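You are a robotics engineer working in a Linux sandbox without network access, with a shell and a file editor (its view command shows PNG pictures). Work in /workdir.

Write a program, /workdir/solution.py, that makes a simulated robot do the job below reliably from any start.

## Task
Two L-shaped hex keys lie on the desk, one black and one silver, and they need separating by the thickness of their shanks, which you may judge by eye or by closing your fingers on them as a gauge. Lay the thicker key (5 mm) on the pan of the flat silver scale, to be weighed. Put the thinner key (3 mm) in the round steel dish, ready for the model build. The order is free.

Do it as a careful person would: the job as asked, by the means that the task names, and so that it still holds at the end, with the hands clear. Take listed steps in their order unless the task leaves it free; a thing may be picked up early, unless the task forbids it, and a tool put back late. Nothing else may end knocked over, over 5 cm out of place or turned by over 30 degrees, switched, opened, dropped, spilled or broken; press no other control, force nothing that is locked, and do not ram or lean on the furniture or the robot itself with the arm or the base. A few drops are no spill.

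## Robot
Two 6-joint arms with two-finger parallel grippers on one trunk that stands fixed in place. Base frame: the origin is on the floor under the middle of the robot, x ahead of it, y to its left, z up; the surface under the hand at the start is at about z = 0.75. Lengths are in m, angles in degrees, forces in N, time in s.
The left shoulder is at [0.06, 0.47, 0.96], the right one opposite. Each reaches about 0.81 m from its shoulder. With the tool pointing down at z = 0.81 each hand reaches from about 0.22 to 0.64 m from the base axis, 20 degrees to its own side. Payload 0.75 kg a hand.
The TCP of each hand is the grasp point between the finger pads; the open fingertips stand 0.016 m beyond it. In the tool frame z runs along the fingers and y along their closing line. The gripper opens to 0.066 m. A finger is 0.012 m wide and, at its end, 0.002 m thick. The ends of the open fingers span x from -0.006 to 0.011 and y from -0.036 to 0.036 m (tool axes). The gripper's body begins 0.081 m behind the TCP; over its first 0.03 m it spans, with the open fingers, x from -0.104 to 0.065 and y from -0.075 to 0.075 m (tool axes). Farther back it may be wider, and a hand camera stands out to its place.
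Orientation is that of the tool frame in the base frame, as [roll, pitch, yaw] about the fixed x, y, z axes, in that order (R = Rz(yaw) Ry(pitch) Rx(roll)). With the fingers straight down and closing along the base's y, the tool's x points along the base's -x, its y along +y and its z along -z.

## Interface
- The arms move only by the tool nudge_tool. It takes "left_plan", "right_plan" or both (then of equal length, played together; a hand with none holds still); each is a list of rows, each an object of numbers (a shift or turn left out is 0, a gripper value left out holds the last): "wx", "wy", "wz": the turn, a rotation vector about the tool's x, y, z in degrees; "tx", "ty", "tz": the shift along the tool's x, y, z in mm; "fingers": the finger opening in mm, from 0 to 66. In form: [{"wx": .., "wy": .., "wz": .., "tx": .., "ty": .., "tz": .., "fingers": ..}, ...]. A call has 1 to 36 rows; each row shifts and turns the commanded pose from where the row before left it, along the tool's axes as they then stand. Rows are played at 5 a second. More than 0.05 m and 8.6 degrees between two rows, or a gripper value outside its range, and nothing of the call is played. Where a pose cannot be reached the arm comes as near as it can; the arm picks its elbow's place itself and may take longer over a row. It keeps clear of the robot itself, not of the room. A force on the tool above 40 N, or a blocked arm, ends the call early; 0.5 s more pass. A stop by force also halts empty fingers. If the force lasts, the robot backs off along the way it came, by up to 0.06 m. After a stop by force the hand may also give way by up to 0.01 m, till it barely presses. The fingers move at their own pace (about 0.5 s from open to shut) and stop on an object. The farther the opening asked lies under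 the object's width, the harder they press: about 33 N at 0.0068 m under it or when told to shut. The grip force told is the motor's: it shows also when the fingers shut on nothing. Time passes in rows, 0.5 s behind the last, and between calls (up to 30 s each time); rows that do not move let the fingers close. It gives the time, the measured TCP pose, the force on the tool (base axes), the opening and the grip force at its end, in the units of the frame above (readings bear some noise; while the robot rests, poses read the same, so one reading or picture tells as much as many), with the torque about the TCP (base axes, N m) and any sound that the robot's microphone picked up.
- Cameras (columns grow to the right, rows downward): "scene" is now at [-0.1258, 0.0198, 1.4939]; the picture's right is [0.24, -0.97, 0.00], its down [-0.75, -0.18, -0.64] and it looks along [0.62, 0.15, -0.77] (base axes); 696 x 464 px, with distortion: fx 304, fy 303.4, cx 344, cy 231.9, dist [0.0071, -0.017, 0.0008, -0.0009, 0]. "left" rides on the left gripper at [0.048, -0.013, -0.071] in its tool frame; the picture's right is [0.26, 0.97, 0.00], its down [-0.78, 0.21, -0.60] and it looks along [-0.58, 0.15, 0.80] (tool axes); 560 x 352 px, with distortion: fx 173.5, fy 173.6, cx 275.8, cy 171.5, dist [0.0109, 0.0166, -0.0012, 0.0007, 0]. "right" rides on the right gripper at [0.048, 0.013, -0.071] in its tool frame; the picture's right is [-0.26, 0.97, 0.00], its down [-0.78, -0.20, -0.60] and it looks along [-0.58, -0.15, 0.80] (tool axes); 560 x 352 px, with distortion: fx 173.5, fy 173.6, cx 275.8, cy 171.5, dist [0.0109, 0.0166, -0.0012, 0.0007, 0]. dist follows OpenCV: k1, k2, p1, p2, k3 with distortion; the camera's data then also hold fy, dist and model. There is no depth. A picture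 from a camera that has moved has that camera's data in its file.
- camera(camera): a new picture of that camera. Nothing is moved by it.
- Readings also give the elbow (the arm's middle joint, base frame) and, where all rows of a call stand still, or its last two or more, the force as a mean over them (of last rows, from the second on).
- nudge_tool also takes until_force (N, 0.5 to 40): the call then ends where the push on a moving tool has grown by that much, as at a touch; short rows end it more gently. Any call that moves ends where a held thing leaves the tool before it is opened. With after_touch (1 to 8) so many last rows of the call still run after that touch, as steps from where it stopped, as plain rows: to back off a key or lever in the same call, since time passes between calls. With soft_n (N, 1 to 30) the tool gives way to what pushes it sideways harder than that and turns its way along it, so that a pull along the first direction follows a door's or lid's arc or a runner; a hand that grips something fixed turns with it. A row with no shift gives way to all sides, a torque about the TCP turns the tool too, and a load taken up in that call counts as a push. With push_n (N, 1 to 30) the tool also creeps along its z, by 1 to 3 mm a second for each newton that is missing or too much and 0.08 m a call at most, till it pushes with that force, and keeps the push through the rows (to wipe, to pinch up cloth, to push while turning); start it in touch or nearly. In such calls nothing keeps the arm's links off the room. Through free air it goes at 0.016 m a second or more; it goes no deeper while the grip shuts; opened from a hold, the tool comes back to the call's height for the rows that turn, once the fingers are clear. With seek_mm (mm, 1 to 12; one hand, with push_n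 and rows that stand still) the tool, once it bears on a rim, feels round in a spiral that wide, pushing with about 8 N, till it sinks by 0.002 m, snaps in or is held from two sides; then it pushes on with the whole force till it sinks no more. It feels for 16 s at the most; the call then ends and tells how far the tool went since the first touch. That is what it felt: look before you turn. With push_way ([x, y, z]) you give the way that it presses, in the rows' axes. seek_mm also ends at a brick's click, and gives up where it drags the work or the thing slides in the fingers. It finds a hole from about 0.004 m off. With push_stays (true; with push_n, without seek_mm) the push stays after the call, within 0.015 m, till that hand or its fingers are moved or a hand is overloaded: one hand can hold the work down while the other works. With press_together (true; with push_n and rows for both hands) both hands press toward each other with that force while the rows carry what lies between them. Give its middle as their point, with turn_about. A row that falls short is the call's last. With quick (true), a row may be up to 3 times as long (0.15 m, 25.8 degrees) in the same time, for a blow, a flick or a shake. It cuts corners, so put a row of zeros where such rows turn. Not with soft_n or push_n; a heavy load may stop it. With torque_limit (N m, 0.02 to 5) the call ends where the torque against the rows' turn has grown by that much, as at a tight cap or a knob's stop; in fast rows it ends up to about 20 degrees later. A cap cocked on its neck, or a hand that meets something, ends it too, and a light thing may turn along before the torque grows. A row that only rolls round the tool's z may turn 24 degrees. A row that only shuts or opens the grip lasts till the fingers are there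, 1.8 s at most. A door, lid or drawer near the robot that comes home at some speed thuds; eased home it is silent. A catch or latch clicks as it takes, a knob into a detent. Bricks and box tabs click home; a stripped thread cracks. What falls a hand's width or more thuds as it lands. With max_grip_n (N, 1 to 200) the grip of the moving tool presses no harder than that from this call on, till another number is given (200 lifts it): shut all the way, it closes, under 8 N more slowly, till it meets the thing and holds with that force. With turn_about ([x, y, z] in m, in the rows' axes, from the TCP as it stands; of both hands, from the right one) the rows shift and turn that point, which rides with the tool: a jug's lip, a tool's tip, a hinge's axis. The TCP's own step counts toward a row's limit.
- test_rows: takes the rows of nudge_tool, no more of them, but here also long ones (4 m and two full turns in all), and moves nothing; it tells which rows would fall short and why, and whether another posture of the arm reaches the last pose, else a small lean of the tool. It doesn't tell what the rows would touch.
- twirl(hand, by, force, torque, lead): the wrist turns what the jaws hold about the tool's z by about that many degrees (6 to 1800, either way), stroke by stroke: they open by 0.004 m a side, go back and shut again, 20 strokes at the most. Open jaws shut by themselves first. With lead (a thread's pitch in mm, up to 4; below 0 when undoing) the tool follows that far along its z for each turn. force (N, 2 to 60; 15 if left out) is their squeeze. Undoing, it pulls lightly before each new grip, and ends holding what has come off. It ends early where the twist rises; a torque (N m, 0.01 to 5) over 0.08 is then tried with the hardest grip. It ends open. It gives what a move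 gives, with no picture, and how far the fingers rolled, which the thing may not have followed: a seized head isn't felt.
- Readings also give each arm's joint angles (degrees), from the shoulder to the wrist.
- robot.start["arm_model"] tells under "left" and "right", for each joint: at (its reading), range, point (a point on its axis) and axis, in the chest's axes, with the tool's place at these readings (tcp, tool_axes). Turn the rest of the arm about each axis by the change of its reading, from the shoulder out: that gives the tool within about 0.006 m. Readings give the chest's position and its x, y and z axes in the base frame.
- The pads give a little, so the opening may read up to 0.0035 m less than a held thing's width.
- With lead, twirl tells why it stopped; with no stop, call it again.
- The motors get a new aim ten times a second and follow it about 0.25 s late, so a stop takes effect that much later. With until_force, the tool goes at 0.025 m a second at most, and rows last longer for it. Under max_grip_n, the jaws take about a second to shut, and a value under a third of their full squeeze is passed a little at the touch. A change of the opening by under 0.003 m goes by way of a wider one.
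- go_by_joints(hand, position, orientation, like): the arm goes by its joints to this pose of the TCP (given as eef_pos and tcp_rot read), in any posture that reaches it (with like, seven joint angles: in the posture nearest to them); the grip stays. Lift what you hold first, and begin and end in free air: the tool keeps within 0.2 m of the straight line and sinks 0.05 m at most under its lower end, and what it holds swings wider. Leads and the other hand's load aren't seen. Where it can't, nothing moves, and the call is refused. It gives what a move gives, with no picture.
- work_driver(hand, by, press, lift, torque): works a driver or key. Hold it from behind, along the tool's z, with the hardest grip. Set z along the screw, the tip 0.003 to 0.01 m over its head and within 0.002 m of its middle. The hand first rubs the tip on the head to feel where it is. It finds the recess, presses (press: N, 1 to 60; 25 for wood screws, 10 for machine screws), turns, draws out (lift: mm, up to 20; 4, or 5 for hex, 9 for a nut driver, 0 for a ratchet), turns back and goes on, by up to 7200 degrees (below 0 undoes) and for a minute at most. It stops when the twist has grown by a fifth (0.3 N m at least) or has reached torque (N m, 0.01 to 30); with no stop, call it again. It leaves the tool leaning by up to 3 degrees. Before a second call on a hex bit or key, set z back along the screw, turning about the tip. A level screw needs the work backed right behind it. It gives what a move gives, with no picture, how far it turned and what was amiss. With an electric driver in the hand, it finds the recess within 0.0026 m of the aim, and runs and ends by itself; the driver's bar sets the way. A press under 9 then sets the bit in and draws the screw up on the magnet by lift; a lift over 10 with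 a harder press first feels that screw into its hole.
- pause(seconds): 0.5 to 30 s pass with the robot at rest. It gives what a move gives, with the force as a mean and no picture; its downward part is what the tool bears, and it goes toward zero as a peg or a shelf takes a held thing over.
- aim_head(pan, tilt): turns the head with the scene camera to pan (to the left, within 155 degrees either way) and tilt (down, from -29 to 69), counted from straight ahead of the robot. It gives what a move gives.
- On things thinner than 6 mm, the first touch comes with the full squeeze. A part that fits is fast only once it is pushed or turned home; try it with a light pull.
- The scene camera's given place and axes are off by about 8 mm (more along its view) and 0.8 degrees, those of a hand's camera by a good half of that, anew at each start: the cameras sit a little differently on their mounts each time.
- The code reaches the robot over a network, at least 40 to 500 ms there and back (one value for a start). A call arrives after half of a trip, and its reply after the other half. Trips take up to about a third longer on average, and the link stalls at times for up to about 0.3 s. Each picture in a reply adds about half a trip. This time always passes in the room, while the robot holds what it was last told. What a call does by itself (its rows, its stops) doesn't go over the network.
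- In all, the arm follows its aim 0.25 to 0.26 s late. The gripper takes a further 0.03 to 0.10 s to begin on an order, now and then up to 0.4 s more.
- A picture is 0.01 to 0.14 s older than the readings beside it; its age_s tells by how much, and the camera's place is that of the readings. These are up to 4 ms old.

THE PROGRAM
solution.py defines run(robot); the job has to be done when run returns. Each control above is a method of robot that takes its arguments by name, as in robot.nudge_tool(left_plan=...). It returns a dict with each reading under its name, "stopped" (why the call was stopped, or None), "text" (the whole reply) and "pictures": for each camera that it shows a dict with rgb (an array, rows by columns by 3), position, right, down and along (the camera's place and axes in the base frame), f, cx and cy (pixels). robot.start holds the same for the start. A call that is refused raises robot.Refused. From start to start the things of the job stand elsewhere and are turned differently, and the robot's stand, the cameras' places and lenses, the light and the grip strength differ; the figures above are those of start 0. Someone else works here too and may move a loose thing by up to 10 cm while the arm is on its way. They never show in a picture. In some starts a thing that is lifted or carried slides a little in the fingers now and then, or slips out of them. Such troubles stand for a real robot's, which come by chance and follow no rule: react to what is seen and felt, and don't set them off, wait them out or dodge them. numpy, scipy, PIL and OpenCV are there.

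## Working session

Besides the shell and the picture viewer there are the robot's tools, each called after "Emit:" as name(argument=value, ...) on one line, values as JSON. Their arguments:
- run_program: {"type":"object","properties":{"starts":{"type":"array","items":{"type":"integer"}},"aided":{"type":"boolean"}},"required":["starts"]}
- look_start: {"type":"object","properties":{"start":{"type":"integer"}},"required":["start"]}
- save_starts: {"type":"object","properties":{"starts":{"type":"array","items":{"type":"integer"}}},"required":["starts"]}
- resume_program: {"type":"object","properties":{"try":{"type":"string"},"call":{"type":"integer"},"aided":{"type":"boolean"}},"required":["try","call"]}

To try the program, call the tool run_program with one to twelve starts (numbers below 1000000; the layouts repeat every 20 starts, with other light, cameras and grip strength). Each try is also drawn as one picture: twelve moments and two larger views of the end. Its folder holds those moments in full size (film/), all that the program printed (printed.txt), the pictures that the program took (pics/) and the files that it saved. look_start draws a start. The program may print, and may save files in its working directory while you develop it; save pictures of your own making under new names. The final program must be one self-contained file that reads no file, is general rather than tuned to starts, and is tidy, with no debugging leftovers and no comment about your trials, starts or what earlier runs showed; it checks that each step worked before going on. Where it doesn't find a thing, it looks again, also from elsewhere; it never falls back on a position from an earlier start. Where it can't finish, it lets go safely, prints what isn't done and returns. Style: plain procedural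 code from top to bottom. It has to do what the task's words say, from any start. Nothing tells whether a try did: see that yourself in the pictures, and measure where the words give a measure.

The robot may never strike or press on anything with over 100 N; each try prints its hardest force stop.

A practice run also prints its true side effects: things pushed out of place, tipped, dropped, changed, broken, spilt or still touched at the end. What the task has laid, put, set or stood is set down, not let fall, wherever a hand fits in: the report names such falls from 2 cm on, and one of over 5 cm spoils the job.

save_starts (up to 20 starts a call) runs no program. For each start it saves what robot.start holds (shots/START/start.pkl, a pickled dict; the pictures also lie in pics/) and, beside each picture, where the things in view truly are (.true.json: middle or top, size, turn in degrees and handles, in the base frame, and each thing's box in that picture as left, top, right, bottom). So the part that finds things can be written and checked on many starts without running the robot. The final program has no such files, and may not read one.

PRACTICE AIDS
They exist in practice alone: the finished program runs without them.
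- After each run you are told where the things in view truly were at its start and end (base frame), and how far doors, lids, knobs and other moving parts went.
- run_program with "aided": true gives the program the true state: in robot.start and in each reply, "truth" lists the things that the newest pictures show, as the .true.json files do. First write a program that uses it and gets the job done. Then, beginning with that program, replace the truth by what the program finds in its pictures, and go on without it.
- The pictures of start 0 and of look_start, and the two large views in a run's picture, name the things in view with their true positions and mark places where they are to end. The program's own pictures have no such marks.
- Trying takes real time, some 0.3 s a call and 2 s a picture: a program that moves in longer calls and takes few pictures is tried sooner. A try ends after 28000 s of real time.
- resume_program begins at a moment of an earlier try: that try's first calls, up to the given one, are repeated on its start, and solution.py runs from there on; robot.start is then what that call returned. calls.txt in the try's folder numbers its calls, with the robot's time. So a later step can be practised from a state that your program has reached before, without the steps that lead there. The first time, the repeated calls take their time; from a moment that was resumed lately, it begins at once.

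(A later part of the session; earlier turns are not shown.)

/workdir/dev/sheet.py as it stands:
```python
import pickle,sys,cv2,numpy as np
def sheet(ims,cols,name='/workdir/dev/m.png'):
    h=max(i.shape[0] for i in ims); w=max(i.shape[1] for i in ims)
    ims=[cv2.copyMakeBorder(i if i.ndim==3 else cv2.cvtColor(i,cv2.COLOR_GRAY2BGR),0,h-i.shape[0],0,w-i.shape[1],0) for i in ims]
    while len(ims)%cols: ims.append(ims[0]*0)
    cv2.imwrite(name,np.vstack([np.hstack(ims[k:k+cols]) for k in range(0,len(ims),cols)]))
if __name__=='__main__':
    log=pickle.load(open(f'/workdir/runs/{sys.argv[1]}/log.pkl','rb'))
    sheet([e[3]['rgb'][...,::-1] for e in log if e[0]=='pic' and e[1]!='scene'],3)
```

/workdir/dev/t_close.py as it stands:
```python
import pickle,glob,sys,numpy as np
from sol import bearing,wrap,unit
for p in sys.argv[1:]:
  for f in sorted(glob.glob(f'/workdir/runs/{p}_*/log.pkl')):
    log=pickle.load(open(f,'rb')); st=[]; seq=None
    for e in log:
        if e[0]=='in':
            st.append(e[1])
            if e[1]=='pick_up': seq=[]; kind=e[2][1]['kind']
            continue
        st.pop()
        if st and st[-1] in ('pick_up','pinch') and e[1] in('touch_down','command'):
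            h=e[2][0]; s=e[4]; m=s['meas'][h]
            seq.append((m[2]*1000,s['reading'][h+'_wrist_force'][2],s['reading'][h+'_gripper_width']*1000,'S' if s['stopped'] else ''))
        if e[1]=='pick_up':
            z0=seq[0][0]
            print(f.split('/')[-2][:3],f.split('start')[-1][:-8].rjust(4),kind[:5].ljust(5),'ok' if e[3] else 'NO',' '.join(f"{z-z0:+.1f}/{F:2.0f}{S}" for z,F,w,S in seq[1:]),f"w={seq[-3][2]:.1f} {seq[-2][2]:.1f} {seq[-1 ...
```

Emit:
run_program(starts=[1070,1090,1110,1130,1021,1024,1033,1036,1038,1025])

```text
start 1070: the program ran to its end; ended at 181 s after 105 calls; force stops 0; side effects: none; picture: runs/033_start1070/film.png
truly, at the start (base frame, m): 5 mm black hex key middle [0.326, -0.023, 0.752], turned -90.0 degrees; parts scale pan top [0.479, -0.239, 0.768], turned -135.0 degrees; 3 mm silver hex key middle [0.257, -0.279, 0.751], turned -51.0 degrees; steel parts dish middle [0.262, -0.432, 0.76], turned -179.0 degrees; parts scale tare button middle [0.367, -0.204, 0.769], slid to -0.0 (shut 0.0, open 0.002); steel washer middle [0.288, -0.429, 0.755], turned -139.0 degrees; parts scale middle [0.467, -0.226, 0.759], turned -135.0 degrees; steel washer middle [0.284, -0.45, 0.755], turned -180.0 degrees; gearbox cover middle [0.429, -0.544, 0.761], turned 131.0 degrees; small screwdriver middle [0.707, -0.121, 0.758], turned -38.0 degrees; drive shaft middle [0.204, -0.614, 0.753], turned -139.0 degrees; drive shaft middle [0.219, -0.629, 0.753], turned -129.0 degrees; model rear wing middle [0.276, -0.7, 0.781], turned -51.0 degrees
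truly, at the end (base frame, m): 5 mm black hex key middle [0.486, -0.246, 0.77], turned -104.0 degrees; parts scale pan top [0.479, -0.239, 0.768], turned -135.0 degrees; 3 mm silver hex key middle [0.268, -0.429, 0.755], turned -57.0 degrees; steel parts dish middle [0.267, -0.43, 0.76], turned -179.0 degrees; steel washer middle [0.291, -0.427, 0.755], turned -139.0 degrees; steel washer middle [0.288, -0.448, 0.755], turned -179.0 degrees; gearbox cover middle [0.429, -0.544, 0.761], turned 131.0 degrees; drive shaft middle [0.204, -0.614, 0.753], turned -139.0 degrees; drive shaft middle [0.219, -0.629, 0.753], turned -129.0 degrees; parts scale tare button middle [0.367, -0.204, 0.769], slid to -0.0 (shut 0.0, open 0.002); model rear wing middle [0.276, -0.7, 0.781], turned -51.0 degrees; parts scale middle [0.467, -0.226, 0.759], turned -135.0 degrees; right suspension arm middle [0.644, -0.476, 0.779], turned to -0.0 degrees (shut 0.0, open 22.0); model car chassis middle [0.546, -0.646, 0.766], turned 136.0 degrees; nine volt battery middle [0.17, -0.776, 0.778], turned -135.0 degrees; servo tester middle [0.132, -0.761, 0.763], turned -135.0 degrees
truly, parts that move: parts scale tare button slides from 0 (shut) to 2 (open) mm: -0 at the start, -0 to -0 on the way, -0 at the end; right suspension arm turns from 0 (shut) to 22 (open) degrees: -0 at the start, -0 to -0 on the way, -0 at the end; tester knob turns from 0 (shut) to 135 (open) degrees: 45 at the start, 45 to 45 on the way, 45 at the end; crown gear turns from 0 (shut) to 360 (open) degrees: -0 at the start, -0 to -0 on the way, -0 at the end; shock absorber rod slides from 0 (shut) to 11 (open) mm: -0 at the start, -0 to -0 on the way, -0 at the end; left suspension arm turns from 0 (shut) to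 22 (open) degrees: -0 at the start, -0 to -0 on the way, -0 at the end; tester switch slides from 0 (shut) to 10 (open) mm: 0 at the start, 0 to 0 on the way, 0 at the end
The fingers could not be lined up with the thick key; looking again.
Holding the thin key; the fingers read 2.0 mm.
Holding the thick key; the fingers read 5.5 mm.
Done: the thick key to the scale.
Done: the thin key to the dish.

start 1090: the program ran to its end; ended at 131 s after 102 calls; force stops 0; side effects: none; picture: runs/033_start1090/film.png
truly, at the start (base frame, m): 5 mm black hex key middle [0.326, -0.023, 0.752], turned -90.0 degrees; parts scale pan top [0.479, -0.239, 0.768], turned -135.0 degrees; 3 mm silver hex key middle [0.257, -0.279, 0.751], turned -51.0 degrees; steel parts dish middle [0.262, -0.432, 0.76], turned -179.0 degrees; parts scale tare button middle [0.367, -0.204, 0.769], slid to -0.0 (shut 0.0, open 0.002); steel washer middle [0.288, -0.429, 0.755], turned -139.0 degrees; steel washer middle [0.284, -0.45, 0.755], turned -180.0 degrees; parts scale middle [0.467, -0.226, 0.759], turned -135.0 degrees; gearbox cover middle [0.429, -0.544, 0.761], turned 131.0 degrees; drive shaft middle [0.204, -0.614, 0.753], turned -139.0 degrees; drive shaft middle [0.219, -0.629, 0.753], turned -129.0 degrees; right suspension arm middle [0.644, -0.476, 0.779], turned to -0.0 degrees (shut 0.0, open 22.0); model rear wing middle [0.276, -0.7, 0.781], turned -51.0 degrees; small screwdriver middle [0.707, -0.121, 0.758], turned -38.0 degrees
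truly, at the end (base frame, m): 5 mm black hex key middle [0.487, -0.235, 0.77], turned -113.0 degrees; parts scale pan top [0.479, -0.239, 0.768], turned -135.0 degrees; 3 mm silver hex key middle [0.268, -0.43, 0.755], turned -58.0 degrees; steel parts dish middle [0.263, -0.432, 0.76], turned -179.0 degrees; steel washer middle [0.289, -0.429, 0.755], turned -140.0 degrees; steel washer middle [0.285, -0.45, 0.755], turned -180.0 degrees; gearbox cover middle [0.429, -0.544, 0.761], turned 131.0 degrees; drive shaft middle [0.204, -0.614, 0.753], turned -139.0 degrees; parts scale tare button middle [0.367, -0.204, 0.769], slid to -0.0 (shut 0.0, open 0.002); drive shaft middle [0.219, -0.629, 0.753], turned -129.0 degrees; model rear wing middle [0.276, -0.7, 0.781], turned -51.0 degrees; parts scale middle [0.467, -0.226, 0.759], turned -135.0 degrees; right suspension arm middle [0.644, -0.476, 0.779], turned to -0.0 degrees (shut 0.0, open 22.0); model car chassis middle [0.546, -0.646, 0.766], turned 136.0 degrees; nine volt battery middle [0.17, -0.776, 0.778], turned -135.0 degrees; servo tester middle [0.132, -0.761, 0.763], turned -135.0 degrees
truly, parts that move: parts scale tare button slides from 0 (shut) to 2 (open) mm: -0 at the start, -0 to -0 on the way, -0 at the end; right suspension arm turns from 0 (shut) to 22 (open) degrees: -0 at the start, -0 to -0 on the way, -0 at the end; tester switch slides from 0 (shut) to 10 (open) mm: 0 at the start, 0 to 0 on the way, 0 at the end; tester knob turns from 0 (shut) to 135 (open) degrees: 45 at the start, 45 to 45 on the way, 45 at the end; crown gear turns from 0 (shut) to 360 (open) degrees: -0 at the start, -0 to -0 on the way, -0 at the end; left suspension arm turns from 0 (shut) to 22 (open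) degrees: -0 at the start, -0 to -0 on the way, -0 at the end; shock absorber rod slides from 0 (shut) to 11 (open) mm: -0 at the start, -0 to -0 on the way, -0 at the end
Holding the thick key; the fingers read 5.5 mm.
Holding the thin key; the fingers read 2.0 mm.
Done: the thick key to the scale.
Done: the thin key to the dish.

start 1110: the program ran to its end; ended at 162 s after 126 calls; force stops 1, the hardest at 40 N; side effects: none; picture: runs/033_start1110/film.png
truly, at the start (base frame, m): 5 mm black hex key middle [0.326, -0.023, 0.752], turned -90.0 degrees; parts scale pan top [0.479, -0.239, 0.768], turned -135.0 degrees; 3 mm silver hex key middle [0.257, -0.279, 0.751], turned -51.0 degrees; steel parts dish middle [0.262, -0.432, 0.76], turned -179.0 degrees; parts scale tare button middle [0.367, -0.204, 0.769], slid to -0.0 (shut 0.0, open 0.002); parts scale middle [0.467, -0.226, 0.759], turned -135.0 degrees; steel washer middle [0.288, -0.429, 0.755], turned -139.0 degrees; steel washer middle [0.284, -0.45, 0.755], turned -180.0 degrees; gearbox cover middle [0.429, -0.544, 0.761], turned 131.0 degrees; drive shaft middle [0.204, -0.614, 0.753], turned -139.0 degrees; drive shaft middle [0.219, -0.629, 0.753], turned -129.0 degrees; small screwdriver middle [0.707, -0.121, 0.758], turned -38.0 degrees; model rear wing middle [0.276, -0.7, 0.781], turned -51.0 degrees
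truly, at the end (base frame, m): 5 mm black hex key middle [0.476, -0.237, 0.77], turned -112.0 degrees; parts scale pan top [0.479, -0.239, 0.768], turned -135.0 degrees; 3 mm silver hex key middle [0.264, -0.427, 0.755], turned -44.0 degrees; steel parts dish middle [0.266, -0.429, 0.76], turned -180.0 degrees; steel washer middle [0.292, -0.426, 0.755], turned -139.0 degrees; steel washer middle [0.287, -0.448, 0.755], turned -179.0 degrees; gearbox cover middle [0.429, -0.544, 0.761], turned 131.0 degrees; drive shaft middle [0.204, -0.614, 0.753], turned -139.0 degrees; parts scale tare button middle [0.367, -0.204, 0.769], slid to -0.0 (shut 0.0, open 0.002); drive shaft middle [0.219, -0.629, 0.753], turned -129.0 degrees; model rear wing middle [0.276, -0.7, 0.781], turned -51.0 degrees; parts scale middle [0.466, -0.226, 0.759], turned -135.0 degrees; right suspension arm middle [0.644, -0.476, 0.779], turned to -0.0 degrees (shut 0.0, open 22.0); model car chassis middle [0.546, -0.646, 0.766], turned 136.0 degrees; nine volt battery middle [0.17, -0.776, 0.778], turned -135.0 degrees; servo tester middle [0.132, -0.761, 0.763], turned -135.0 degrees
truly, parts that move: parts scale tare button slides from 0 (shut) to 2 (open) mm: -0 at the start, -0 to -0 on the way, -0 at the end; right suspension arm turns from 0 (shut) to 22 (open) degrees: -0 at the start, -0 to -0 on the way, -0 at the end; tester knob turns from 0 (shut) to 135 (open) degrees: 45 at the start, 45 to 45 on the way, 45 at the end; crown gear turns from 0 (shut) to 360 (open) degrees: -0 at the start, -0 to -0 on the way, -0 at the end; left suspension arm turns from 0 (shut) to 22 (open) degrees: -0 at the start, -0 to -0 on the way, -0 at the end; tester switch slides from 0 (shut) to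 10 (open) mm: 0 at the start, 0 to 0 on the way, 0 at the end; shock absorber rod slides from 0 (shut) to 11 (open) mm: -0 at the start, -0 to -0 on the way, -0 at the end
Holding the thick key; the fingers read 4.6 mm.
No good grip on the thin key.
Holding the thin key; the fingers read 1.8 mm.
Done: the thick key to the scale.
Done: the thin key to the dish.

start 1130: the program ran to its end; ended at 147 s after 103 calls; force stops 0; side effects: none; picture: runs/033_start1130/film.png
truly, at the start (base frame, m): 5 mm black hex key middle [0.326, -0.023, 0.752], turned -90.0 degrees; parts scale pan top [0.479, -0.239, 0.768], turned -135.0 degrees; 3 mm silver hex key middle [0.257, -0.279, 0.751], turned -51.0 degrees; steel parts dish middle [0.262, -0.432, 0.76], turned -179.0 degrees; parts scale tare button middle [0.367, -0.204, 0.769], slid to -0.0 (shut 0.0, open 0.002); gearbox cover middle [0.429, -0.544, 0.761], turned 131.0 degrees; steel washer middle [0.284, -0.45, 0.755], turned -180.0 degrees; steel washer middle [0.288, -0.429, 0.755], turned -139.0 degrees; parts scale middle [0.467, -0.226, 0.759], turned -135.0 degrees; model rear wing middle [0.276, -0.7, 0.781], turned -51.0 degrees; drive shaft middle [0.219, -0.629, 0.753], turned -129.0 degrees; right suspension arm middle [0.644, -0.476, 0.779], turned to -0.0 degrees (shut 0.0, open 22.0); model car chassis middle [0.546, -0.646, 0.766], turned 136.0 degrees; crown gear middle [0.68, -0.517, 0.782], turned to -0.0 degrees (shut 0.0, open 360.0); small screwdriver middle [0.707, -0.121, 0.758], turned -38.0 degrees
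truly, at the end (base frame, m): 5 mm black hex key middle [0.484, -0.238, 0.77], turned -123.0 degrees; parts scale pan top [0.479, -0.239, 0.768], turned -135.0 degrees; 3 mm silver hex key middle [0.269, -0.43, 0.755], turned -51.0 degrees; steel parts dish middle [0.267, -0.429, 0.76], turned -179.0 degrees; steel washer middle [0.292, -0.427, 0.755], turned -140.0 degrees; steel washer middle [0.288, -0.448, 0.755], turned -179.0 degrees; gearbox cover middle [0.429, -0.544, 0.761], turned 131.0 degrees; drive shaft middle [0.204, -0.614, 0.753], turned -139.0 degrees; parts scale tare button middle [0.367, -0.204, 0.769], slid to -0.0 (shut 0.0, open 0.002); drive shaft middle [0.219, -0.629, 0.753], turned -129.0 degrees; model rear wing middle [0.276, -0.7, 0.781], turned -51.0 degrees; parts scale middle [0.466, -0.226, 0.759], turned -135.0 degrees; right suspension arm middle [0.644, -0.476, 0.779], turned to -0.0 degrees (shut 0.0, open 22.0); model car chassis middle [0.546, -0.646, 0.766], turned 136.0 degrees; nine volt battery middle [0.17, -0.776, 0.778], turned -135.0 degrees; servo tester middle [0.132, -0.761, 0.763], turned -135.0 degrees
truly, parts that move: parts scale tare button slides from 0 (shut) to 2 (open) mm: -0 at the start, -0 to -0 on the way, -0 at the end; right suspension arm turns from 0 (shut) to 22 (open) degrees: -0 at the start, -0 to -0 on the way, -0 at the end; crown gear turns from 0 (shut) to 360 (open) degrees: -0 at the start, -0 to -0 on the way, -0 at the end; tester switch slides from 0 (shut) to 10 (open) mm: 0 at the start, 0 to 0 on the way, 0 at the end; tester knob turns from 0 (shut) to 135 (open) degrees: 45 at the start, 45 to 45 on the way, 45 at the end; shock absorber rod slides from 0 (shut) to 11 (open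) mm: -0 at the start, -0 to -0 on the way, -0 at the end; left suspension arm turns from 0 (shut) to 22 (open) degrees: -0 at the start, -0 to -0 on the way, -0 at the end
The fingers could not be lined up with the thick key; looking again.
Holding the thin key; the fingers read 1.7 mm.
Holding the thick key; the fingers read 4.8 mm.
Done: the thick key to the scale.
Done: the thin key to the dish.

start 1021: the program ran to its end; ended at 238 s after 189 calls; force stops 0; side effects: drive shaft was pushed out of place; picture: runs/033_start1021/film.png
truly, at the start (base frame, m): 5 mm black hex key middle [0.246, 0.159, 0.752], turned -133.0 degrees; parts scale pan top [0.508, 0.17, 0.768], turned -90.0 degrees; 3 mm silver hex key middle [0.392, -0.078, 0.751], turned 28.0 degrees; steel parts dish middle [0.494, -0.142, 0.76], turned -75.0 degrees; parts scale tare button middle [0.404, 0.115, 0.769], slid to -0.0 (shut 0.0, open 0.002); parts scale middle [0.49, 0.17, 0.759], turned -90.0 degrees; small screwdriver middle [0.586, 0.414, 0.758], turned 7.0 degrees
truly, at the end (base frame, m): 5 mm black hex key middle [0.507, 0.17, 0.77], turned -98.0 degrees; parts scale pan top [0.508, 0.17, 0.768], turned -90.0 degrees; 3 mm silver hex key middle [0.497, -0.145, 0.755], turned 30.0 degrees; steel parts dish middle [0.498, -0.146, 0.76], turned -74.0 degrees; hub carrier middle [0.517, -0.412, 0.766], turned -120.0 degrees; hub carrier middle [0.518, -0.364, 0.766], turned -70.0 degrees; model shock absorber middle [0.517, -0.465, 0.757], turned -90.0 degrees; model shock absorber middle [0.517, -0.5, 0.757], turned -90.0 degrees; small screwdriver middle [0.586, 0.414, 0.758], turned 7.0 degrees; tester knob middle [0.62, -0.445,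 0.782], turned to 45.0 degrees (shut 0.0, open 135.0); parts scale middle [0.49, 0.17, 0.759], turned -90.0 degrees; parts scale tare button middle [0.404, 0.115, 0.769], slid to -0.0 (shut 0.0, open 0.002); servo tester middle [0.631, -0.445, 0.763], turned -90.0 degrees; drive shaft middle [0.6, -0.29, 0.753], turned -84.0 degrees; narrow model wheel middle [0.525, -0.685, 0.771], turned -40.0 degrees; art brush middle [0.6, 0.558, 0.755], turned -1.0 degrees
truly, parts that move: parts scale tare button slides from 0 (shut) to 2 (open) mm: -0 at the start, -0 to -0 on the way, -0 at the end; shock absorber rod slides from 0 (shut) to 11 (open) mm: -0 at the start, -0 to -0 on the way, -0 at the end; tester knob turns from 0 (shut) to 135 (open) degrees: 45 at the start, 45 to 45 on the way, 45 at the end; tester switch slides from 0 (shut) to 10 (open) mm: 0 at the start, 0 to 0 on the way, 0 at the end; right suspension arm turns from 0 (shut) to 22 (open) degrees: -0 at the start, -0 to -0 on the way, -0 at the end; crown gear turns from 0 (shut) to 360 (open) degrees: -0 at the start, -0 to -0 on the way, -0 at the end
Holding the thick key; the fingers read 5.4 mm.
Holding the thin key; the fingers read 2.0 mm.
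Holding the thin key; the fingers read 2.4 mm.
Done: the thick key to the scale.
Done: the thin key to the dish.

start 1024: the program ran to its end; ended at 278 s after 183 calls; force stops 0; side effects: none; picture: runs/033_start1024/film.png
truly, at the start (base frame, m): 5 mm black hex key middle [0.302, 0.241, 0.752], turned -178.0 degrees; parts scale pan top [0.508, 0.17, 0.768], turned -90.0 degrees; 3 mm silver hex key middle [0.315, 0.003, 0.751], turned -129.0 degrees; steel parts dish middle [0.463, 0.006, 0.76], turned 170.0 degrees; parts scale tare button middle [0.404, 0.115, 0.769], slid to -0.0 (shut 0.0, open 0.002); steel washer middle [0.482, -0.015, 0.755], turned 170.0 degrees; steel washer middle [0.489, 0.005, 0.755], turned -150.0 degrees; parts scale middle [0.49, 0.17, 0.759], turned -90.0 degrees; small screwdriver middle [0.585, 0.414, 0.758], turned 7.0 degrees; gearbox cover middle [0.688, -0.082, 0.761], turned 176.0 degrees; drive shaft middle [0.578, -0.29, 0.753], turned -94.0 degrees; drive shaft middle [0.6, -0.29, 0.753], turned -84.0 degrees; hub carrier middle [0.518, -0.364, 0.766], turned -70.0 degrees
truly, at the end (base frame, m): 5 mm black hex key middle [0.508, 0.171, 0.77], turned 161.0 degrees; parts scale pan top [0.508, 0.17, 0.768], turned -90.0 degrees; 3 mm silver hex key middle [0.463, 0.01, 0.755], turned -62.0 degrees; steel parts dish middle [0.464, 0.007, 0.76], turned 170.0 degrees; hub carrier middle [0.517, -0.411, 0.766], turned -120.0 degrees; hub carrier middle [0.518, -0.364, 0.766], turned -70.0 degrees; model shock absorber middle [0.517, -0.465, 0.757], turned -90.0 degrees; model shock absorber middle [0.517, -0.5, 0.757], turned -90.0 degrees; small screwdriver middle [0.585, 0.414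, 0.758], turned 7.0 degrees; tester knob middle [0.62, -0.445, 0.782], turned to 45.0 degrees (shut 0.0, open 135.0); drive shaft middle [0.578, -0.29, 0.753], turned -94.0 degrees; parts scale middle [0.49, 0.17, 0.759], turned -90.0 degrees; parts scale tare button middle [0.404, 0.115, 0.769], slid to -0.0 (shut 0.0, open 0.002); servo tester middle [0.631, -0.445, 0.763], turned -90.0 degrees; drive shaft middle [0.6, -0.29, 0.753], turned -84.0 degrees; narrow model wheel middle [0.525, -0.685, 0.771], turned -40.0 degrees
truly, parts that move: parts scale tare button slides from 0 (shut) to 2 (open) mm: -0 at the start, -0 to -0 on the way, -0 at the end; shock absorber rod slides from 0 (shut) to 11 (open) mm: -0 at the start, -0 to -0 on the way, -0 at the end; tester knob turns from 0 (shut) to 135 (open) degrees: 45 at the start, 45 to 45 on the way, 45 at the end; right suspension arm turns from 0 (shut) to 22 (open) degrees: -0 at the start, -0 to -0 on the way, -0 at the end
Holding the thick key; the fingers read 5.5 mm.
The key slipped from the fingers.
Holding the thin key; the fingers read 2.0 mm.
Holding the thick key; the fingers read 4.8 mm.
The key slipped from the fingers.
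The fingers could not be lined up with the thick key; looking again.
Holding the thick key; the fingers read 5.5 mm.
Done: the thick key to the scale.
Done: the thin key to the dish.

start 1033: the program ran to its end; ended at 127 s after 97 calls; force stops 0; side effects: none; picture: runs/033_start1033/film.png
truly, at the start (base frame, m): 5 mm black hex key middle [0.353, 0.201, 0.752], turned 6.0 degrees; parts scale pan top [0.558, 0.17, 0.768], turned -90.0 degrees; 3 mm silver hex key middle [0.425, -0.139, 0.751], turned -115.0 degrees; steel parts dish middle [0.601, -0.157, 0.76], turned 171.0 degrees; parts scale tare button middle [0.454, 0.115, 0.769], slid to -0.0 (shut 0.0, open 0.002); parts scale middle [0.54, 0.17, 0.759], turned -90.0 degrees
truly, at the end (base frame, m): 5 mm black hex key middle [0.567, 0.176, 0.77], turned -79.0 degrees; parts scale pan top [0.558, 0.17, 0.768], turned -90.0 degrees; 3 mm silver hex key middle [0.604, -0.161, 0.755], turned -67.0 degrees; steel parts dish middle [0.6, -0.157, 0.76], turned 171.0 degrees; hub carrier middle [0.567, -0.412, 0.766], turned -120.0 degrees; hub carrier middle [0.568, -0.364, 0.766], turned -70.0 degrees; model shock absorber middle [0.567, -0.465, 0.757], turned -90.0 degrees; model shock absorber middle [0.567, -0.5, 0.757], turned -90.0 degrees; small screwdriver middle [0.636, 0.414, 0.758], turned 7.0 degrees; parts scale tare button middle [0.454, 0.115, 0.769], slid to -0.0 (shut 0.0, open 0.002); parts scale middle [0.54, 0.17, 0.759], turned -90.0 degrees; tester knob middle [0.67, -0.445, 0.782], turned to 45.0 degrees (shut 0.0, open 135.0); drive shaft middle [0.628, -0.29, 0.753], turned -94.0 degrees; narrow model wheel middle [0.575, -0.685, 0.771],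 turned -40.0 degrees; drive shaft middle [0.65, -0.29, 0.753], turned -84.0 degrees; servo tester middle [0.681, -0.445, 0.763], turned -90.0 degrees
truly, parts that move: parts scale tare button slides from 0 (shut) to 2 (open) mm: -0 at the start, -0 to -0 on the way, -0 at the end; tester knob turns from 0 (shut) to 135 (open) degrees: 45 at the start, 45 to 45 on the way, 45 at the end; right suspension arm turns from 0 (shut) to 22 (open) degrees: -0 at the start, -0 to -0 on the way, -0 at the end; crown gear turns from 0 (shut) to 360 (open) degrees: -0 at the start, -0 to -0 on the way, -0 at the end; tester switch slides from 0 (shut) to 10 (open) mm: 0 at the start, 0 to 0 on the way, 0 at the end
Holding the thick key; the fingers read 4.8 mm.
Holding the thin key; the fingers read 2.1 mm.
Done: the thick key to the scale.
Done: the thin key to the dish.

start 1036: the program ran to its end; ended at 150 s after 105 calls; force stops 0; side effects: none; picture: runs/033_start1036/film.png
truly, at the start (base frame, m): 5 mm black hex key middle [0.347, 0.173, 0.752], turned -108.0 degrees; parts scale pan top [0.608, 0.12, 0.768], turned -90.0 degrees; 3 mm silver hex key middle [0.489, -0.143, 0.751], turned 34.0 degrees; steel parts dish middle [0.542, -0.242, 0.76], turned 58.0 degrees; parts scale tare button middle [0.504, 0.065, 0.769], slid to -0.0 (shut 0.0, open 0.002); steel washer middle [0.515, -0.251, 0.755], turned 58.0 degrees; steel washer middle [0.531, -0.266, 0.755], turned 98.0 degrees; parts scale middle [0.59, 0.12, 0.759], turned -90.0 degrees; small screwdriver middle [0.686, 0.364, 0.758], turned 7.0 degrees; drive shaft middle [0.678, -0.34, 0.753], turned -94.0 degrees; hub carrier middle [0.618, -0.414, 0.766], turned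 -70.0 degrees; drive shaft middle [0.7, -0.34, 0.753], turned -84.0 degrees; hub carrier middle [0.617, -0.462, 0.766], turned -120.0 degrees
truly, at the end (base frame, m): 5 mm black hex key middle [0.617, 0.112, 0.77], turned -118.0 degrees; parts scale pan top [0.608, 0.12, 0.768], turned -90.0 degrees; 3 mm silver hex key middle [0.545, -0.241, 0.756], turned 32.0 degrees; steel parts dish middle [0.542, -0.242, 0.76], turned 58.0 degrees; hub carrier middle [0.618, -0.414, 0.766], turned -70.0 degrees; hub carrier middle [0.617, -0.462, 0.766], turned -120.0 degrees; model shock absorber middle [0.617, -0.515, 0.757], turned -90.0 degrees; model shock absorber middle [0.616, -0.55, 0.757], turned -90.0 degrees; small screwdriver middle [0.686, 0.364, 0.758], turned 7.0 degrees; instruction sheet middle [0.435, 0.75, 0.75], its own corners [[0.323, 0.813, 0.75], [0.338, 0.665, 0.75], [0.547, 0.687, 0.75], [0.532, 0.834, 0.75]], 100% lying open
truly, parts that move: parts scale tare button slides from 0 (shut) to 2 (open) mm: -0 at the start, -0 to -0 on the way, -0 at the end; tester knob turns from 0 (shut) to 135 (open) degrees: 45 at the start, 45 to 45 on the way, 45 at the end; tester switch slides from 0 (shut) to 10 (open) mm: 0 at the start, 0 to 0 on the way, 0 at the end; shock absorber rod slides from 0 (shut) to 11 (open) mm: -0 at the start, -0 to -0 on the way, -0 at the end; right suspension arm turns from 0 (shut) to 22 (open) degrees: -0 at the start, -0 to -0 on the way, -0 at the end; crown gear turns from 0 (shut) to 360 (open) degrees: -0 at the start, -0 to -0 on the way, -0 at the end
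The fingers could not be lined up with the thick key; looking again.
Holding the thin key; the fingers read 1.9 mm.
Holding the thick key; the fingers read 4.6 mm.
Done: the thick key to the scale.
Done: the thin key to the dish.

start 1038: the program ran to its end; ended at 158 s after 99 calls; force stops 0; side effects: none; picture: runs/033_start1038/film.png
truly, at the start (base frame, m): 5 mm black hex key middle [0.336, 0.211, 0.752], turned -136.0 degrees; parts scale pan top [0.558, 0.07, 0.768], turned -90.0 degrees; 3 mm silver hex key middle [0.464, -0.052, 0.751], turned -8.0 degrees; steel parts dish middle [0.542, -0.212, 0.76], turned -78.0 degrees; parts scale tare button middle [0.454, 0.015, 0.769], slid to -0.0 (shut 0.0, open 0.002); parts scale middle [0.54, 0.07, 0.759], turned -90.0 degrees; small screwdriver middle [0.635, 0.314, 0.758], turned 7.0 degrees
truly, at the end (base frame, m): 5 mm black hex key middle [0.562, 0.069, 0.77], turned -141.0 degrees; parts scale pan top [0.558, 0.07, 0.768], turned -90.0 degrees; 3 mm silver hex key middle [0.543, -0.211, 0.755], turned 6.0 degrees; steel parts dish middle [0.542, -0.212, 0.76], turned -78.0 degrees; hub carrier middle [0.568, -0.464, 0.766], turned -70.0 degrees; hub carrier middle [0.567, -0.512, 0.766], turned -120.0 degrees; instruction sheet middle [0.385, 0.7, 0.75], its own corners [[0.273, 0.763, 0.75], [0.288, 0.615, 0.75], [0.497, 0.637, 0.75], [0.482, 0.784, 0.75]], 100% lying open; model shock absorber middle [0.566, -0.565, 0.757], turned -90.0 degrees; model shock absorber middle [0.566, -0.6, 0.757], turned -90.0 degrees; small screwdriver middle [0.635, 0.314, 0.758], turned 7.0 degrees; drive shaft middle [0.628, -0.39, 0.753], turned -94.0 degrees; drive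 shaft middle [0.65, -0.39, 0.753], turned -84.0 degrees; art brush middle [0.65, 0.458, 0.755], turned -1.0 degrees; tester knob middle [0.67, -0.545, 0.782], turned to 45.0 degrees (shut 0.0, open 135.0)
truly, parts that move: parts scale tare button slides from 0 (shut) to 2 (open) mm: -0 at the start, -0 to -0 on the way, -0 at the end; tester knob turns from 0 (shut) to 135 (open) degrees: 45 at the start, 45 to 45 on the way, 45 at the end; right suspension arm turns from 0 (shut) to 22 (open) degrees: -0 at the start, -0 to -0 on the way, -0 at the end; crown gear turns from 0 (shut) to 360 (open) degrees: -0 at the start, -0 to -0 on the way, -0 at the end; left suspension arm turns from 0 (shut) to 22 (open) degrees: -0 at the start, -0 to -0 on the way, -0 at the end; tester switch slides from 0 (shut) to 10 (open) mm: 0 at the start, 0 to 0 on the way, 0 at the end; pinion shaft turns from 0 (shut) to 360 (open) degrees: -0 at the start, -0 to -0 on the way, -0 at the end
Holding the thick key; the fingers read 4.8 mm.
Holding the thin key; the fingers read 2.0 mm.
Done: the thick key to the scale.
Done: the thin key to the dish.

start 1025: the program ran to its end; ended at 134 s after 94 calls; force stops 0; side effects: 3 mm silver hex key was let fall 3 cm into its place; picture: runs/033_start1025/film.png
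truly, at the start (base frame, m): 5 mm black hex key middle [0.411, 0.042, 0.752], turned 50.0 degrees; parts scale pan top [0.608, 0.07, 0.768], turned -90.0 degrees; 3 mm silver hex key middle [0.462, -0.268, 0.751], turned 165.0 degrees; steel parts dish middle [0.475, -0.126, 0.76], turned -140.0 degrees; parts scale tare button middle [0.504, 0.015, 0.769], slid to -0.0 (shut 0.0, open 0.002); parts scale middle [0.59, 0.07, 0.759], turned -90.0 degrees
truly, at the end (base frame, m): 5 mm black hex key middle [0.598, 0.062, 0.77], turned -148.0 degrees; parts scale pan top [0.608, 0.07, 0.768], turned -90.0 degrees; 3 mm silver hex key middle [0.477, -0.12, 0.756], turned 166.0 degrees; steel parts dish middle [0.475, -0.126, 0.76], turned -140.0 degrees; wheel nut middle [0.615, -0.465, 0.78], turned -70.0 degrees; wheel nut middle [0.615, -0.51, 0.78], turned -120.0 degrees; instruction sheet middle [0.435, 0.7, 0.75], its own corners [[0.323, 0.763, 0.75], [0.338, 0.615, 0.75], [0.547, 0.637, 0.75], [0.532, 0.784, 0.75]], 100% lying open; hub carrier middle [0.618, -0.464, 0.766], turned -70.0 degrees; hub carrier middle [0.617, -0.512, 0.766], turned -120.0 degrees; model shock absorber middle [0.616, -0.565, 0.757], turned -90.0 degrees; steel washer middle [0.506, -0.127, 0.755], turned -157.0 degrees; model shock absorber middle [0.616, -0.6, 0.757], turned -90.0 degrees; small screwdriver middle [0.685, 0.314, 0.758], turned 7.0 degrees; shock absorber rod middle [0.642, -0.565, 0.757], slid to -0.0 (shut 0.0, open 0.011); steel washer middle [0.493, -0.107, 0.755], turned -101.0 degrees
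truly, parts that move: parts scale tare button slides from 0 (shut) to 2 (open) mm: -0 at the start, -0 to -0 on the way, -0 at the end; tester switch slides from 0 (shut) to 10 (open) mm: 0 at the start, 0 to 0 on the way, 0 at the end; shock absorber rod slides from 0 (shut) to 11 (open) mm: -0 at the start, -0 to -0 on the way, -0 at the end; tester knob turns from 0 (shut) to 135 (open) degrees: 45 at the start, 45 to 45 on the way, 45 at the end; right suspension arm turns from 0 (shut) to 22 (open) degrees: -0 at the start, -0 to -0 on the way, -0 at the end; crown gear turns from 0 (shut) to 360 (open) degrees: -0 at the start, -0 to -0 on the way, -0 at the end
The fingers could not be lined up with the thick key; looking again.
Holding the thin key; the fingers read 2.2 mm.
The key slipped from the fingers.
Holding the thick key; the fingers read 5.8 mm.
Done: the thick key to the scale.
Done: the thin key to the dish.
```

```bash
cd /workdir/dev && python3 show.py 033_start1021 1 | cut -c1-220; python3 t_close.py 033
```

```text
  pic0 deliver head | scale 0.40 (473,171) -0
  pic0 deliver head | thick 0.69 (226,170) -133 ; thin 0.67 (384,-79) -150
  pic1 deliver left [218.8 185.  871.2 -60.7] | thick 0.78 (235,180) -130 ; thin 0.28 (228,126) 132
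  pic2 line_up left [ 232.4  172.6  803.8 -129.9] | thick 0.80 (233,176) -130
  pic3 line_up left [ 229.2  170.   768.8 -130. ] | thick 0.72 (234,174) -130
  touch 3.6: 757.2/6 753.7/6 753.6/9 753.6/12 F [-5.0, 10.4, 23.4] pose [ 229.2  170.1  753.6 -129.9  -14.7  -11.3]
  drawn to [ 231.4  168.   753.5 -130.   -14.2  -11.8]
 pick_up left True t=33.7 w=5.4
  carry z 43 39 40 41 40 40 True w=5.4
  pic4 lay head | scale 0.29 (482,175) -0
  touch 3.1: 773.7/5 771.0/5 771.0/8 771.1/11 F [-15.7, 8.6, 11.2] pose [491.  167.8 771.1 -93.8  -4.8 -18.2]
deliver thick False t=57.8
  pic5 deliver head | dish 0.36 (485,-128) 49
  pic6 deliver right [ 474.9 -135.5  889.2   38.7] | dish 0.52 (497,-146) -36
  pic6 deliver right [ 474.9 -135.5  889.2   38.7] | thick 0.74 (499,182) -100 ; thin 0.66 (392,-75) -151
  pic6 deliver right [ 474.9 -135.5  889.2   38.7] | thin 0.41 (506,132) 174
  pic7 deliver right [386.2 -83.5 871.4  50. ] | thin 0.77 (400,-90) -146
  pic8 line_up right [395.1 -89.3 802.4  34.9] | thin 0.84 (398,-88) -146
  pic9 line_up right [393.8 -91.3 768.8  34.3] | thin 0.79 (397,-87) -146
  touch 0.2: 754.1/5 750.6/5 750.2/7 750.2/10 F [-5.1, -5.4, 13.8] pose [394.  -90.4 750.2  34.4  -0.3  -0.1]
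  drawn to [396.5 -91.2 749.9  34.3  -0.    0.2]
 pick_up right True t=88.1 w=2.0
  carry z 39 38 35 37 True w=2.0
  pic10 lay right [ 495.5 -152.9  787.3   36.7] | dish 0.49 (493,-144) 163
  touch -0.8: 756.6/6 753.4/6 753.2/9 753.2/12 F [-2.4, -2.3, 11.5] pose [ 493.6 -152.6  753.2   36.6   -0.3    0.3]
deliver thin False t=107.8
  pic11 deliver head | scale 0.39 (486,163) 1
  pic11 lies_on head | thick 0.76 (489,167) -100 ; thick 0.35 (526,116) 169
deliver thick True t=113.6
  pic12 deliver head | dish 0.39 (493,-144) -99
  pic13 deliver right [ 483.9 -152.3  891.4   36.6] | dish 0.55 (499,-151) -36
  line 0.0064
  pic13 deliver right [ 483.9 -152.3  891.4   36.6] | thick 0.72 (503,168) -100 ; thin 0.52 (399,168) -90
  pic13 deliver right [ 483.9 -152.3  891.4   36.6] | thin 0.51 (386,163) -90
  pic13 deliver right [ 483.9 -152.3  891.4   36.6] | thin 0.47 (510,117) 166
  pic14 deliver head | thick 0.77 (507,169) -98 ; thick 0.43 (563,544) -176
  pic14 deliver head | thin 0.44 (514,118) 172
  pic15 deliver head | thick 0.77 (500,169) -99 ; thick 0.48 (621,-399) -180
  pic15 deliver head | thin 0.44 (506,118) 167
  pic16 deliver right [ 476.9 -164.1  949.2   35.8] | thin 0.50 (594,-290) 92
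  pic17 deliver right [ 575.4 -291.5  869.3   18.9] | thin 0.51 (578,-294) 92 ; thick 0.38 (636,-413) -175
  pic18 deliver right [ 558.2 -300.1  968.5   18.6] | thin 0.49 (577,-297) 92 ; thick 0.38 (639,-422) -177
  pic19 deliver left [375.7 173.6 887.  -42.7] | thin 0.73 (484,173) -90 ; thin 0.46 (384,178) -84
  pic20 deliver left [368.1 180.4 988.5 -43.1] | thick 0.78 (484,187) -95 ; thin 0.50 (382,179) -85
  pic21 deliver left [491.8 130.  887.1 -38.3] | thick 0.67 (486,176) -95 ; thin 0.50 (510,128) 168
  pic22 deliver left [473.5 144.9 981.1 -38.1] | thick 0.68 (483,177) -94 ; thin 0.49 (507,129) 168
  pic23 deliver left [319.9 126.1 954.6 -52.9] | thick 0.59 (494,195) -95 ; thin 0.46 (386,185) -85
  pic23 deliver left [319.9 126.1 954.6 -52.9] | thin 0.51 (379,184) -84
  pic24 deliver left [462.1 133.2 947.2 -40.1] | thick 0.82 (489,179) -95 ; thin 0.50 (516,130) 176
  pic24 deliver left [462.1 133.2 947.2 -40.1] | thin 0.52 (512,132) 176
  pic24 deliver left [462.1 133.2 947.2 -40.1] | thin 0.44 (409,176) -87
  pic25 deliver left [313.8 328.1 956.1 -28.9] | thick 0.84 (503,181) -94
  pic26 deliver left [469.3 326.2 945.9 -19.4] | thick 0.82 (500,166) -93
  pic27 deliver right [ 318.2 -126.5  952.5   52.8] | thin 0.31 (504,-151) -151
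  pic28 deliver right [ 461.6 -131.1  950.6   40.2] | thin 0.50 (600,-290) 93
  pic29 deliver right [ 311.6 -328.7  958.1   29.1] | thin 0.36 (484,-153) -148 ; thin 0.25 (192,-142) -88
  pic30 deliver right [ 474.9 -161.7  873.5   36.5] | thin 0.52 (618,-284) 103 ; thin 0.27 (489,-163) -148
  pic31 deliver right [ 467.  -167.1  975.4   36.7] | thin 0.34 (595,-291) 91 ; thin 0.30 (502,-162) -140
  pic32 deliver right [ 470.5 -325.   952.7   19.4] | thin 0.51 (481,-169) -141 ; thin 0.50 (573,-289) 92
  pic33 deliver right [ 469.5 -177.2  874.    35.2] | thin 0.54 (594,-286) 93 ; thin 0.34 (491,-161) -142
  pic34 line_up right [ 593.4 -288.2  799.7   92.8] | thin 0.47 (579,-294) 92
  pic35 line_up right [ 578.9 -300.8  783.2   91.7] | thin 0.65 (577,-292) 92
  touch -0.8: 750.8/3 749.4/5 749.3/7 749.2/10 F [-8.2, -3.4, 14.0] pose [ 579.7 -301.7  749.2   91.4   -0.1    0.3]
  drawn to [ 580.3 -301.3  749.3   91.3    0.3    0.4]
 pick_up right True t=204.1 w=2.4
  carry z 38 40 41 39 True w=2.4
  pic36 lay right [ 505.5 -159.8  789.2   76.3] | dish 0.47 (497,-150) 157
  touch 1.9: 758.4/4 756.0/5 756.0/8 755.9/11 F [-0.1, -1.7, 10.2] pose [ 504.8 -156.1  755.9   76.3    0.2    1.1]
deliver thin False t=223.4
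  pic37 deliver head | scale 0.38 (486,163) 0
  pic37 lies_on head | thick 0.74 (489,166) -99 ; thick 0.36 (525,119) 179
deliver thick True t=229.8
  pic38 deliver head | dish 0.42 (493,-144) 106
  pic39 deliver right [ 481.5 -152.2  887.8   36.8] | dish 0.55 (499,-150) 152
  line 0.0848
deliver thin True t=235.1
033 1021 thick ok +0.0/ 6 +0.2/ 0 -0.1/12 -0.1/15 -0.1/ 8 -0.1/ 6 w=5.4 5.4 5.4 grip 5.9 turn=-70
033 1021 thin  ok -0.1/ 6 -0.1/ 0 -0.2/ 9 -0.3/10 -0.3/ 7 -0.3/ 8 w=5.3 5.1 2.0 grip 33.3 turn=-14
033 1021 thin  ok +0.0/ 3 +0.1/ 1 +0.1/ 9 +0.1/12 +0.1/ 9 +0.1/10 w=4.8 4.8 2.4 grip 33.2 turn=73
033 1024 thick ok +0.1/ 8 +0.2/ 1 -0.0/10 -0.1/11 -0.0/ 4 +0.1/ 2 w=5.3 5.5 5.5 grip 6.7 turn=38
033 1024 thin  ok -0.1/ 2 +0.3/-1 +0.1/ 8 -0.1/ 9 -0.1/10 +0.1/ 7 w=3.4 3.4 2.0 grip 33.1 turn=-12
033 1024 thick ok +0.2/11 +0.4/ 2 +0.3/11 +0.2/13 +0.3/ 9 +0.3/ 8 w=5.3 5.3 4.8 grip 32.6 turn=34
033 1024 thick ok +0.2/ 8 +0.4/ 0 +0.2/11 +0.1/12 +0.2/ 7 +0.1/ 7 w=5.5 5.5 5.5 grip 7.0 turn=32
033 1025 thin  ok +0.1/ 5 +0.5/ 5 +0.4/16 +0.1/16 +0.2/11 +0.3/ 9 w=6.4 5.4 2.2 grip 24.8 turn=-39
033 1025 thick ok +0.2/ 3 +1.2/ 2 +0.5/ 8 +0.2/ 9 +0.2/ 8 +0.2/ 8 w=5.8 5.8 5.8 grip 4.2 turn=-76
033 1033 thick ok +0.1/ 7 +0.4/ 1 +0.1/11 -0.0/13 -0.0/11 -0.0/10 w=5.5 5.5 4.8 grip 25.9 turn=46
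033 1033 thin  ok -0.0/ 6 +0.1/ 1 +0.1/ 8 -0.0/ 8 -0.0/ 8 -0.0/ 7 w=5.3 5.3 2.1 grip 25.4 turn=21
033 1036 thin  ok +0.0/ 7 -0.1/ 4 -0.0/10 -0.2/11 -0.2/ 7 -0.3/10 w=3.7 3.7 1.9 grip 32.9 turn=1
033 1036 thick ok -0.2/ 6 -0.2/ 9 -0.1/20 -0.2/20 -0.2/14 +0.0/ 8 w=7.3 7.3 4.6 grip 32.9 turn=-80
033 1038 thick ok +0.0/ 6 +0.2/-1 +0.0/13 -0.1/25 -0.1/14 +0.0/12 w=5.8 5.4 4.8 grip 33.5 turn=90
033 1038 thin  ok +0.1/ 6 +0.1/ 6 +0.1/ 9 +0.1/ 9 +0.1/ 8 +0.2/ 5 w=4.8 4.8 2.0 grip 32.9 turn=-51
033 1070 thin  ok +0.3/10 +0.6/ 2 +0.3/11 +0.2/20 +0.2/ 2 +0.5/ 5 w=7.0 5.0 2.0 grip 31.1 turn=75
033 1070 thick ok +0.1/14 -0.1/ 3 -0.4/10 -0.9/11 -0.9/ 8 -0.9/ 7 w=5.5 5.5 5.5 grip 4.0 turn=28
033 1090 thick ok +0.1/ 3 +0.4/ 2 -0.6/ 8 -0.8/ 8 -0.8/ 7 -0.8/ 7 w=5.5 5.5 5.5 grip 6.0 turn=22
033 1090 thin  ok +0.0/ 6 +0.0/12 +0.0/15 +0.0/15 +0.1/ 1 +0.4/ 2 w=5.9 4.7 2.0 grip 32.5 turn=75
033 1110 thick ok +0.1/ 7 -0.1/ 2 -0.6/10 -0.7/ 9 -0.7/ 8 -0.7/ 8 w=5.3 5.3 4.6 grip 32.9 turn=22
033 1110 thin  NO +0.0/17 -0.3/10 -0.4/13 -0.3/10 -0.3/-1 +2.7/ 2S +2.7/ 2 w=4.8 2.1 0.0 grip 25.8 turn=74
033 1110 thin  ok +0.2/ 5 -0.1/ 0 -0.1/ 8 -0.1/10 +0.0/ 4 +0.1/ 5 w=4.1 4.4 1.8 grip 33.4 turn=76
033 1130 thin  ok +0.1/15 +0.2/18 +0.2/20 +0.2/18 +0.3/ 1 +0.5/ 4 w=6.8 4.4 1.7 grip 33.4 turn=75
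033 1130 thick ok +0.0/ 9 -0.8/ 7 -0.8/ 8 -1.0/10 -0.9/ 6 -0.9/ 5 w=4.8 5.4 4.8 grip 33.3 turn=12
```

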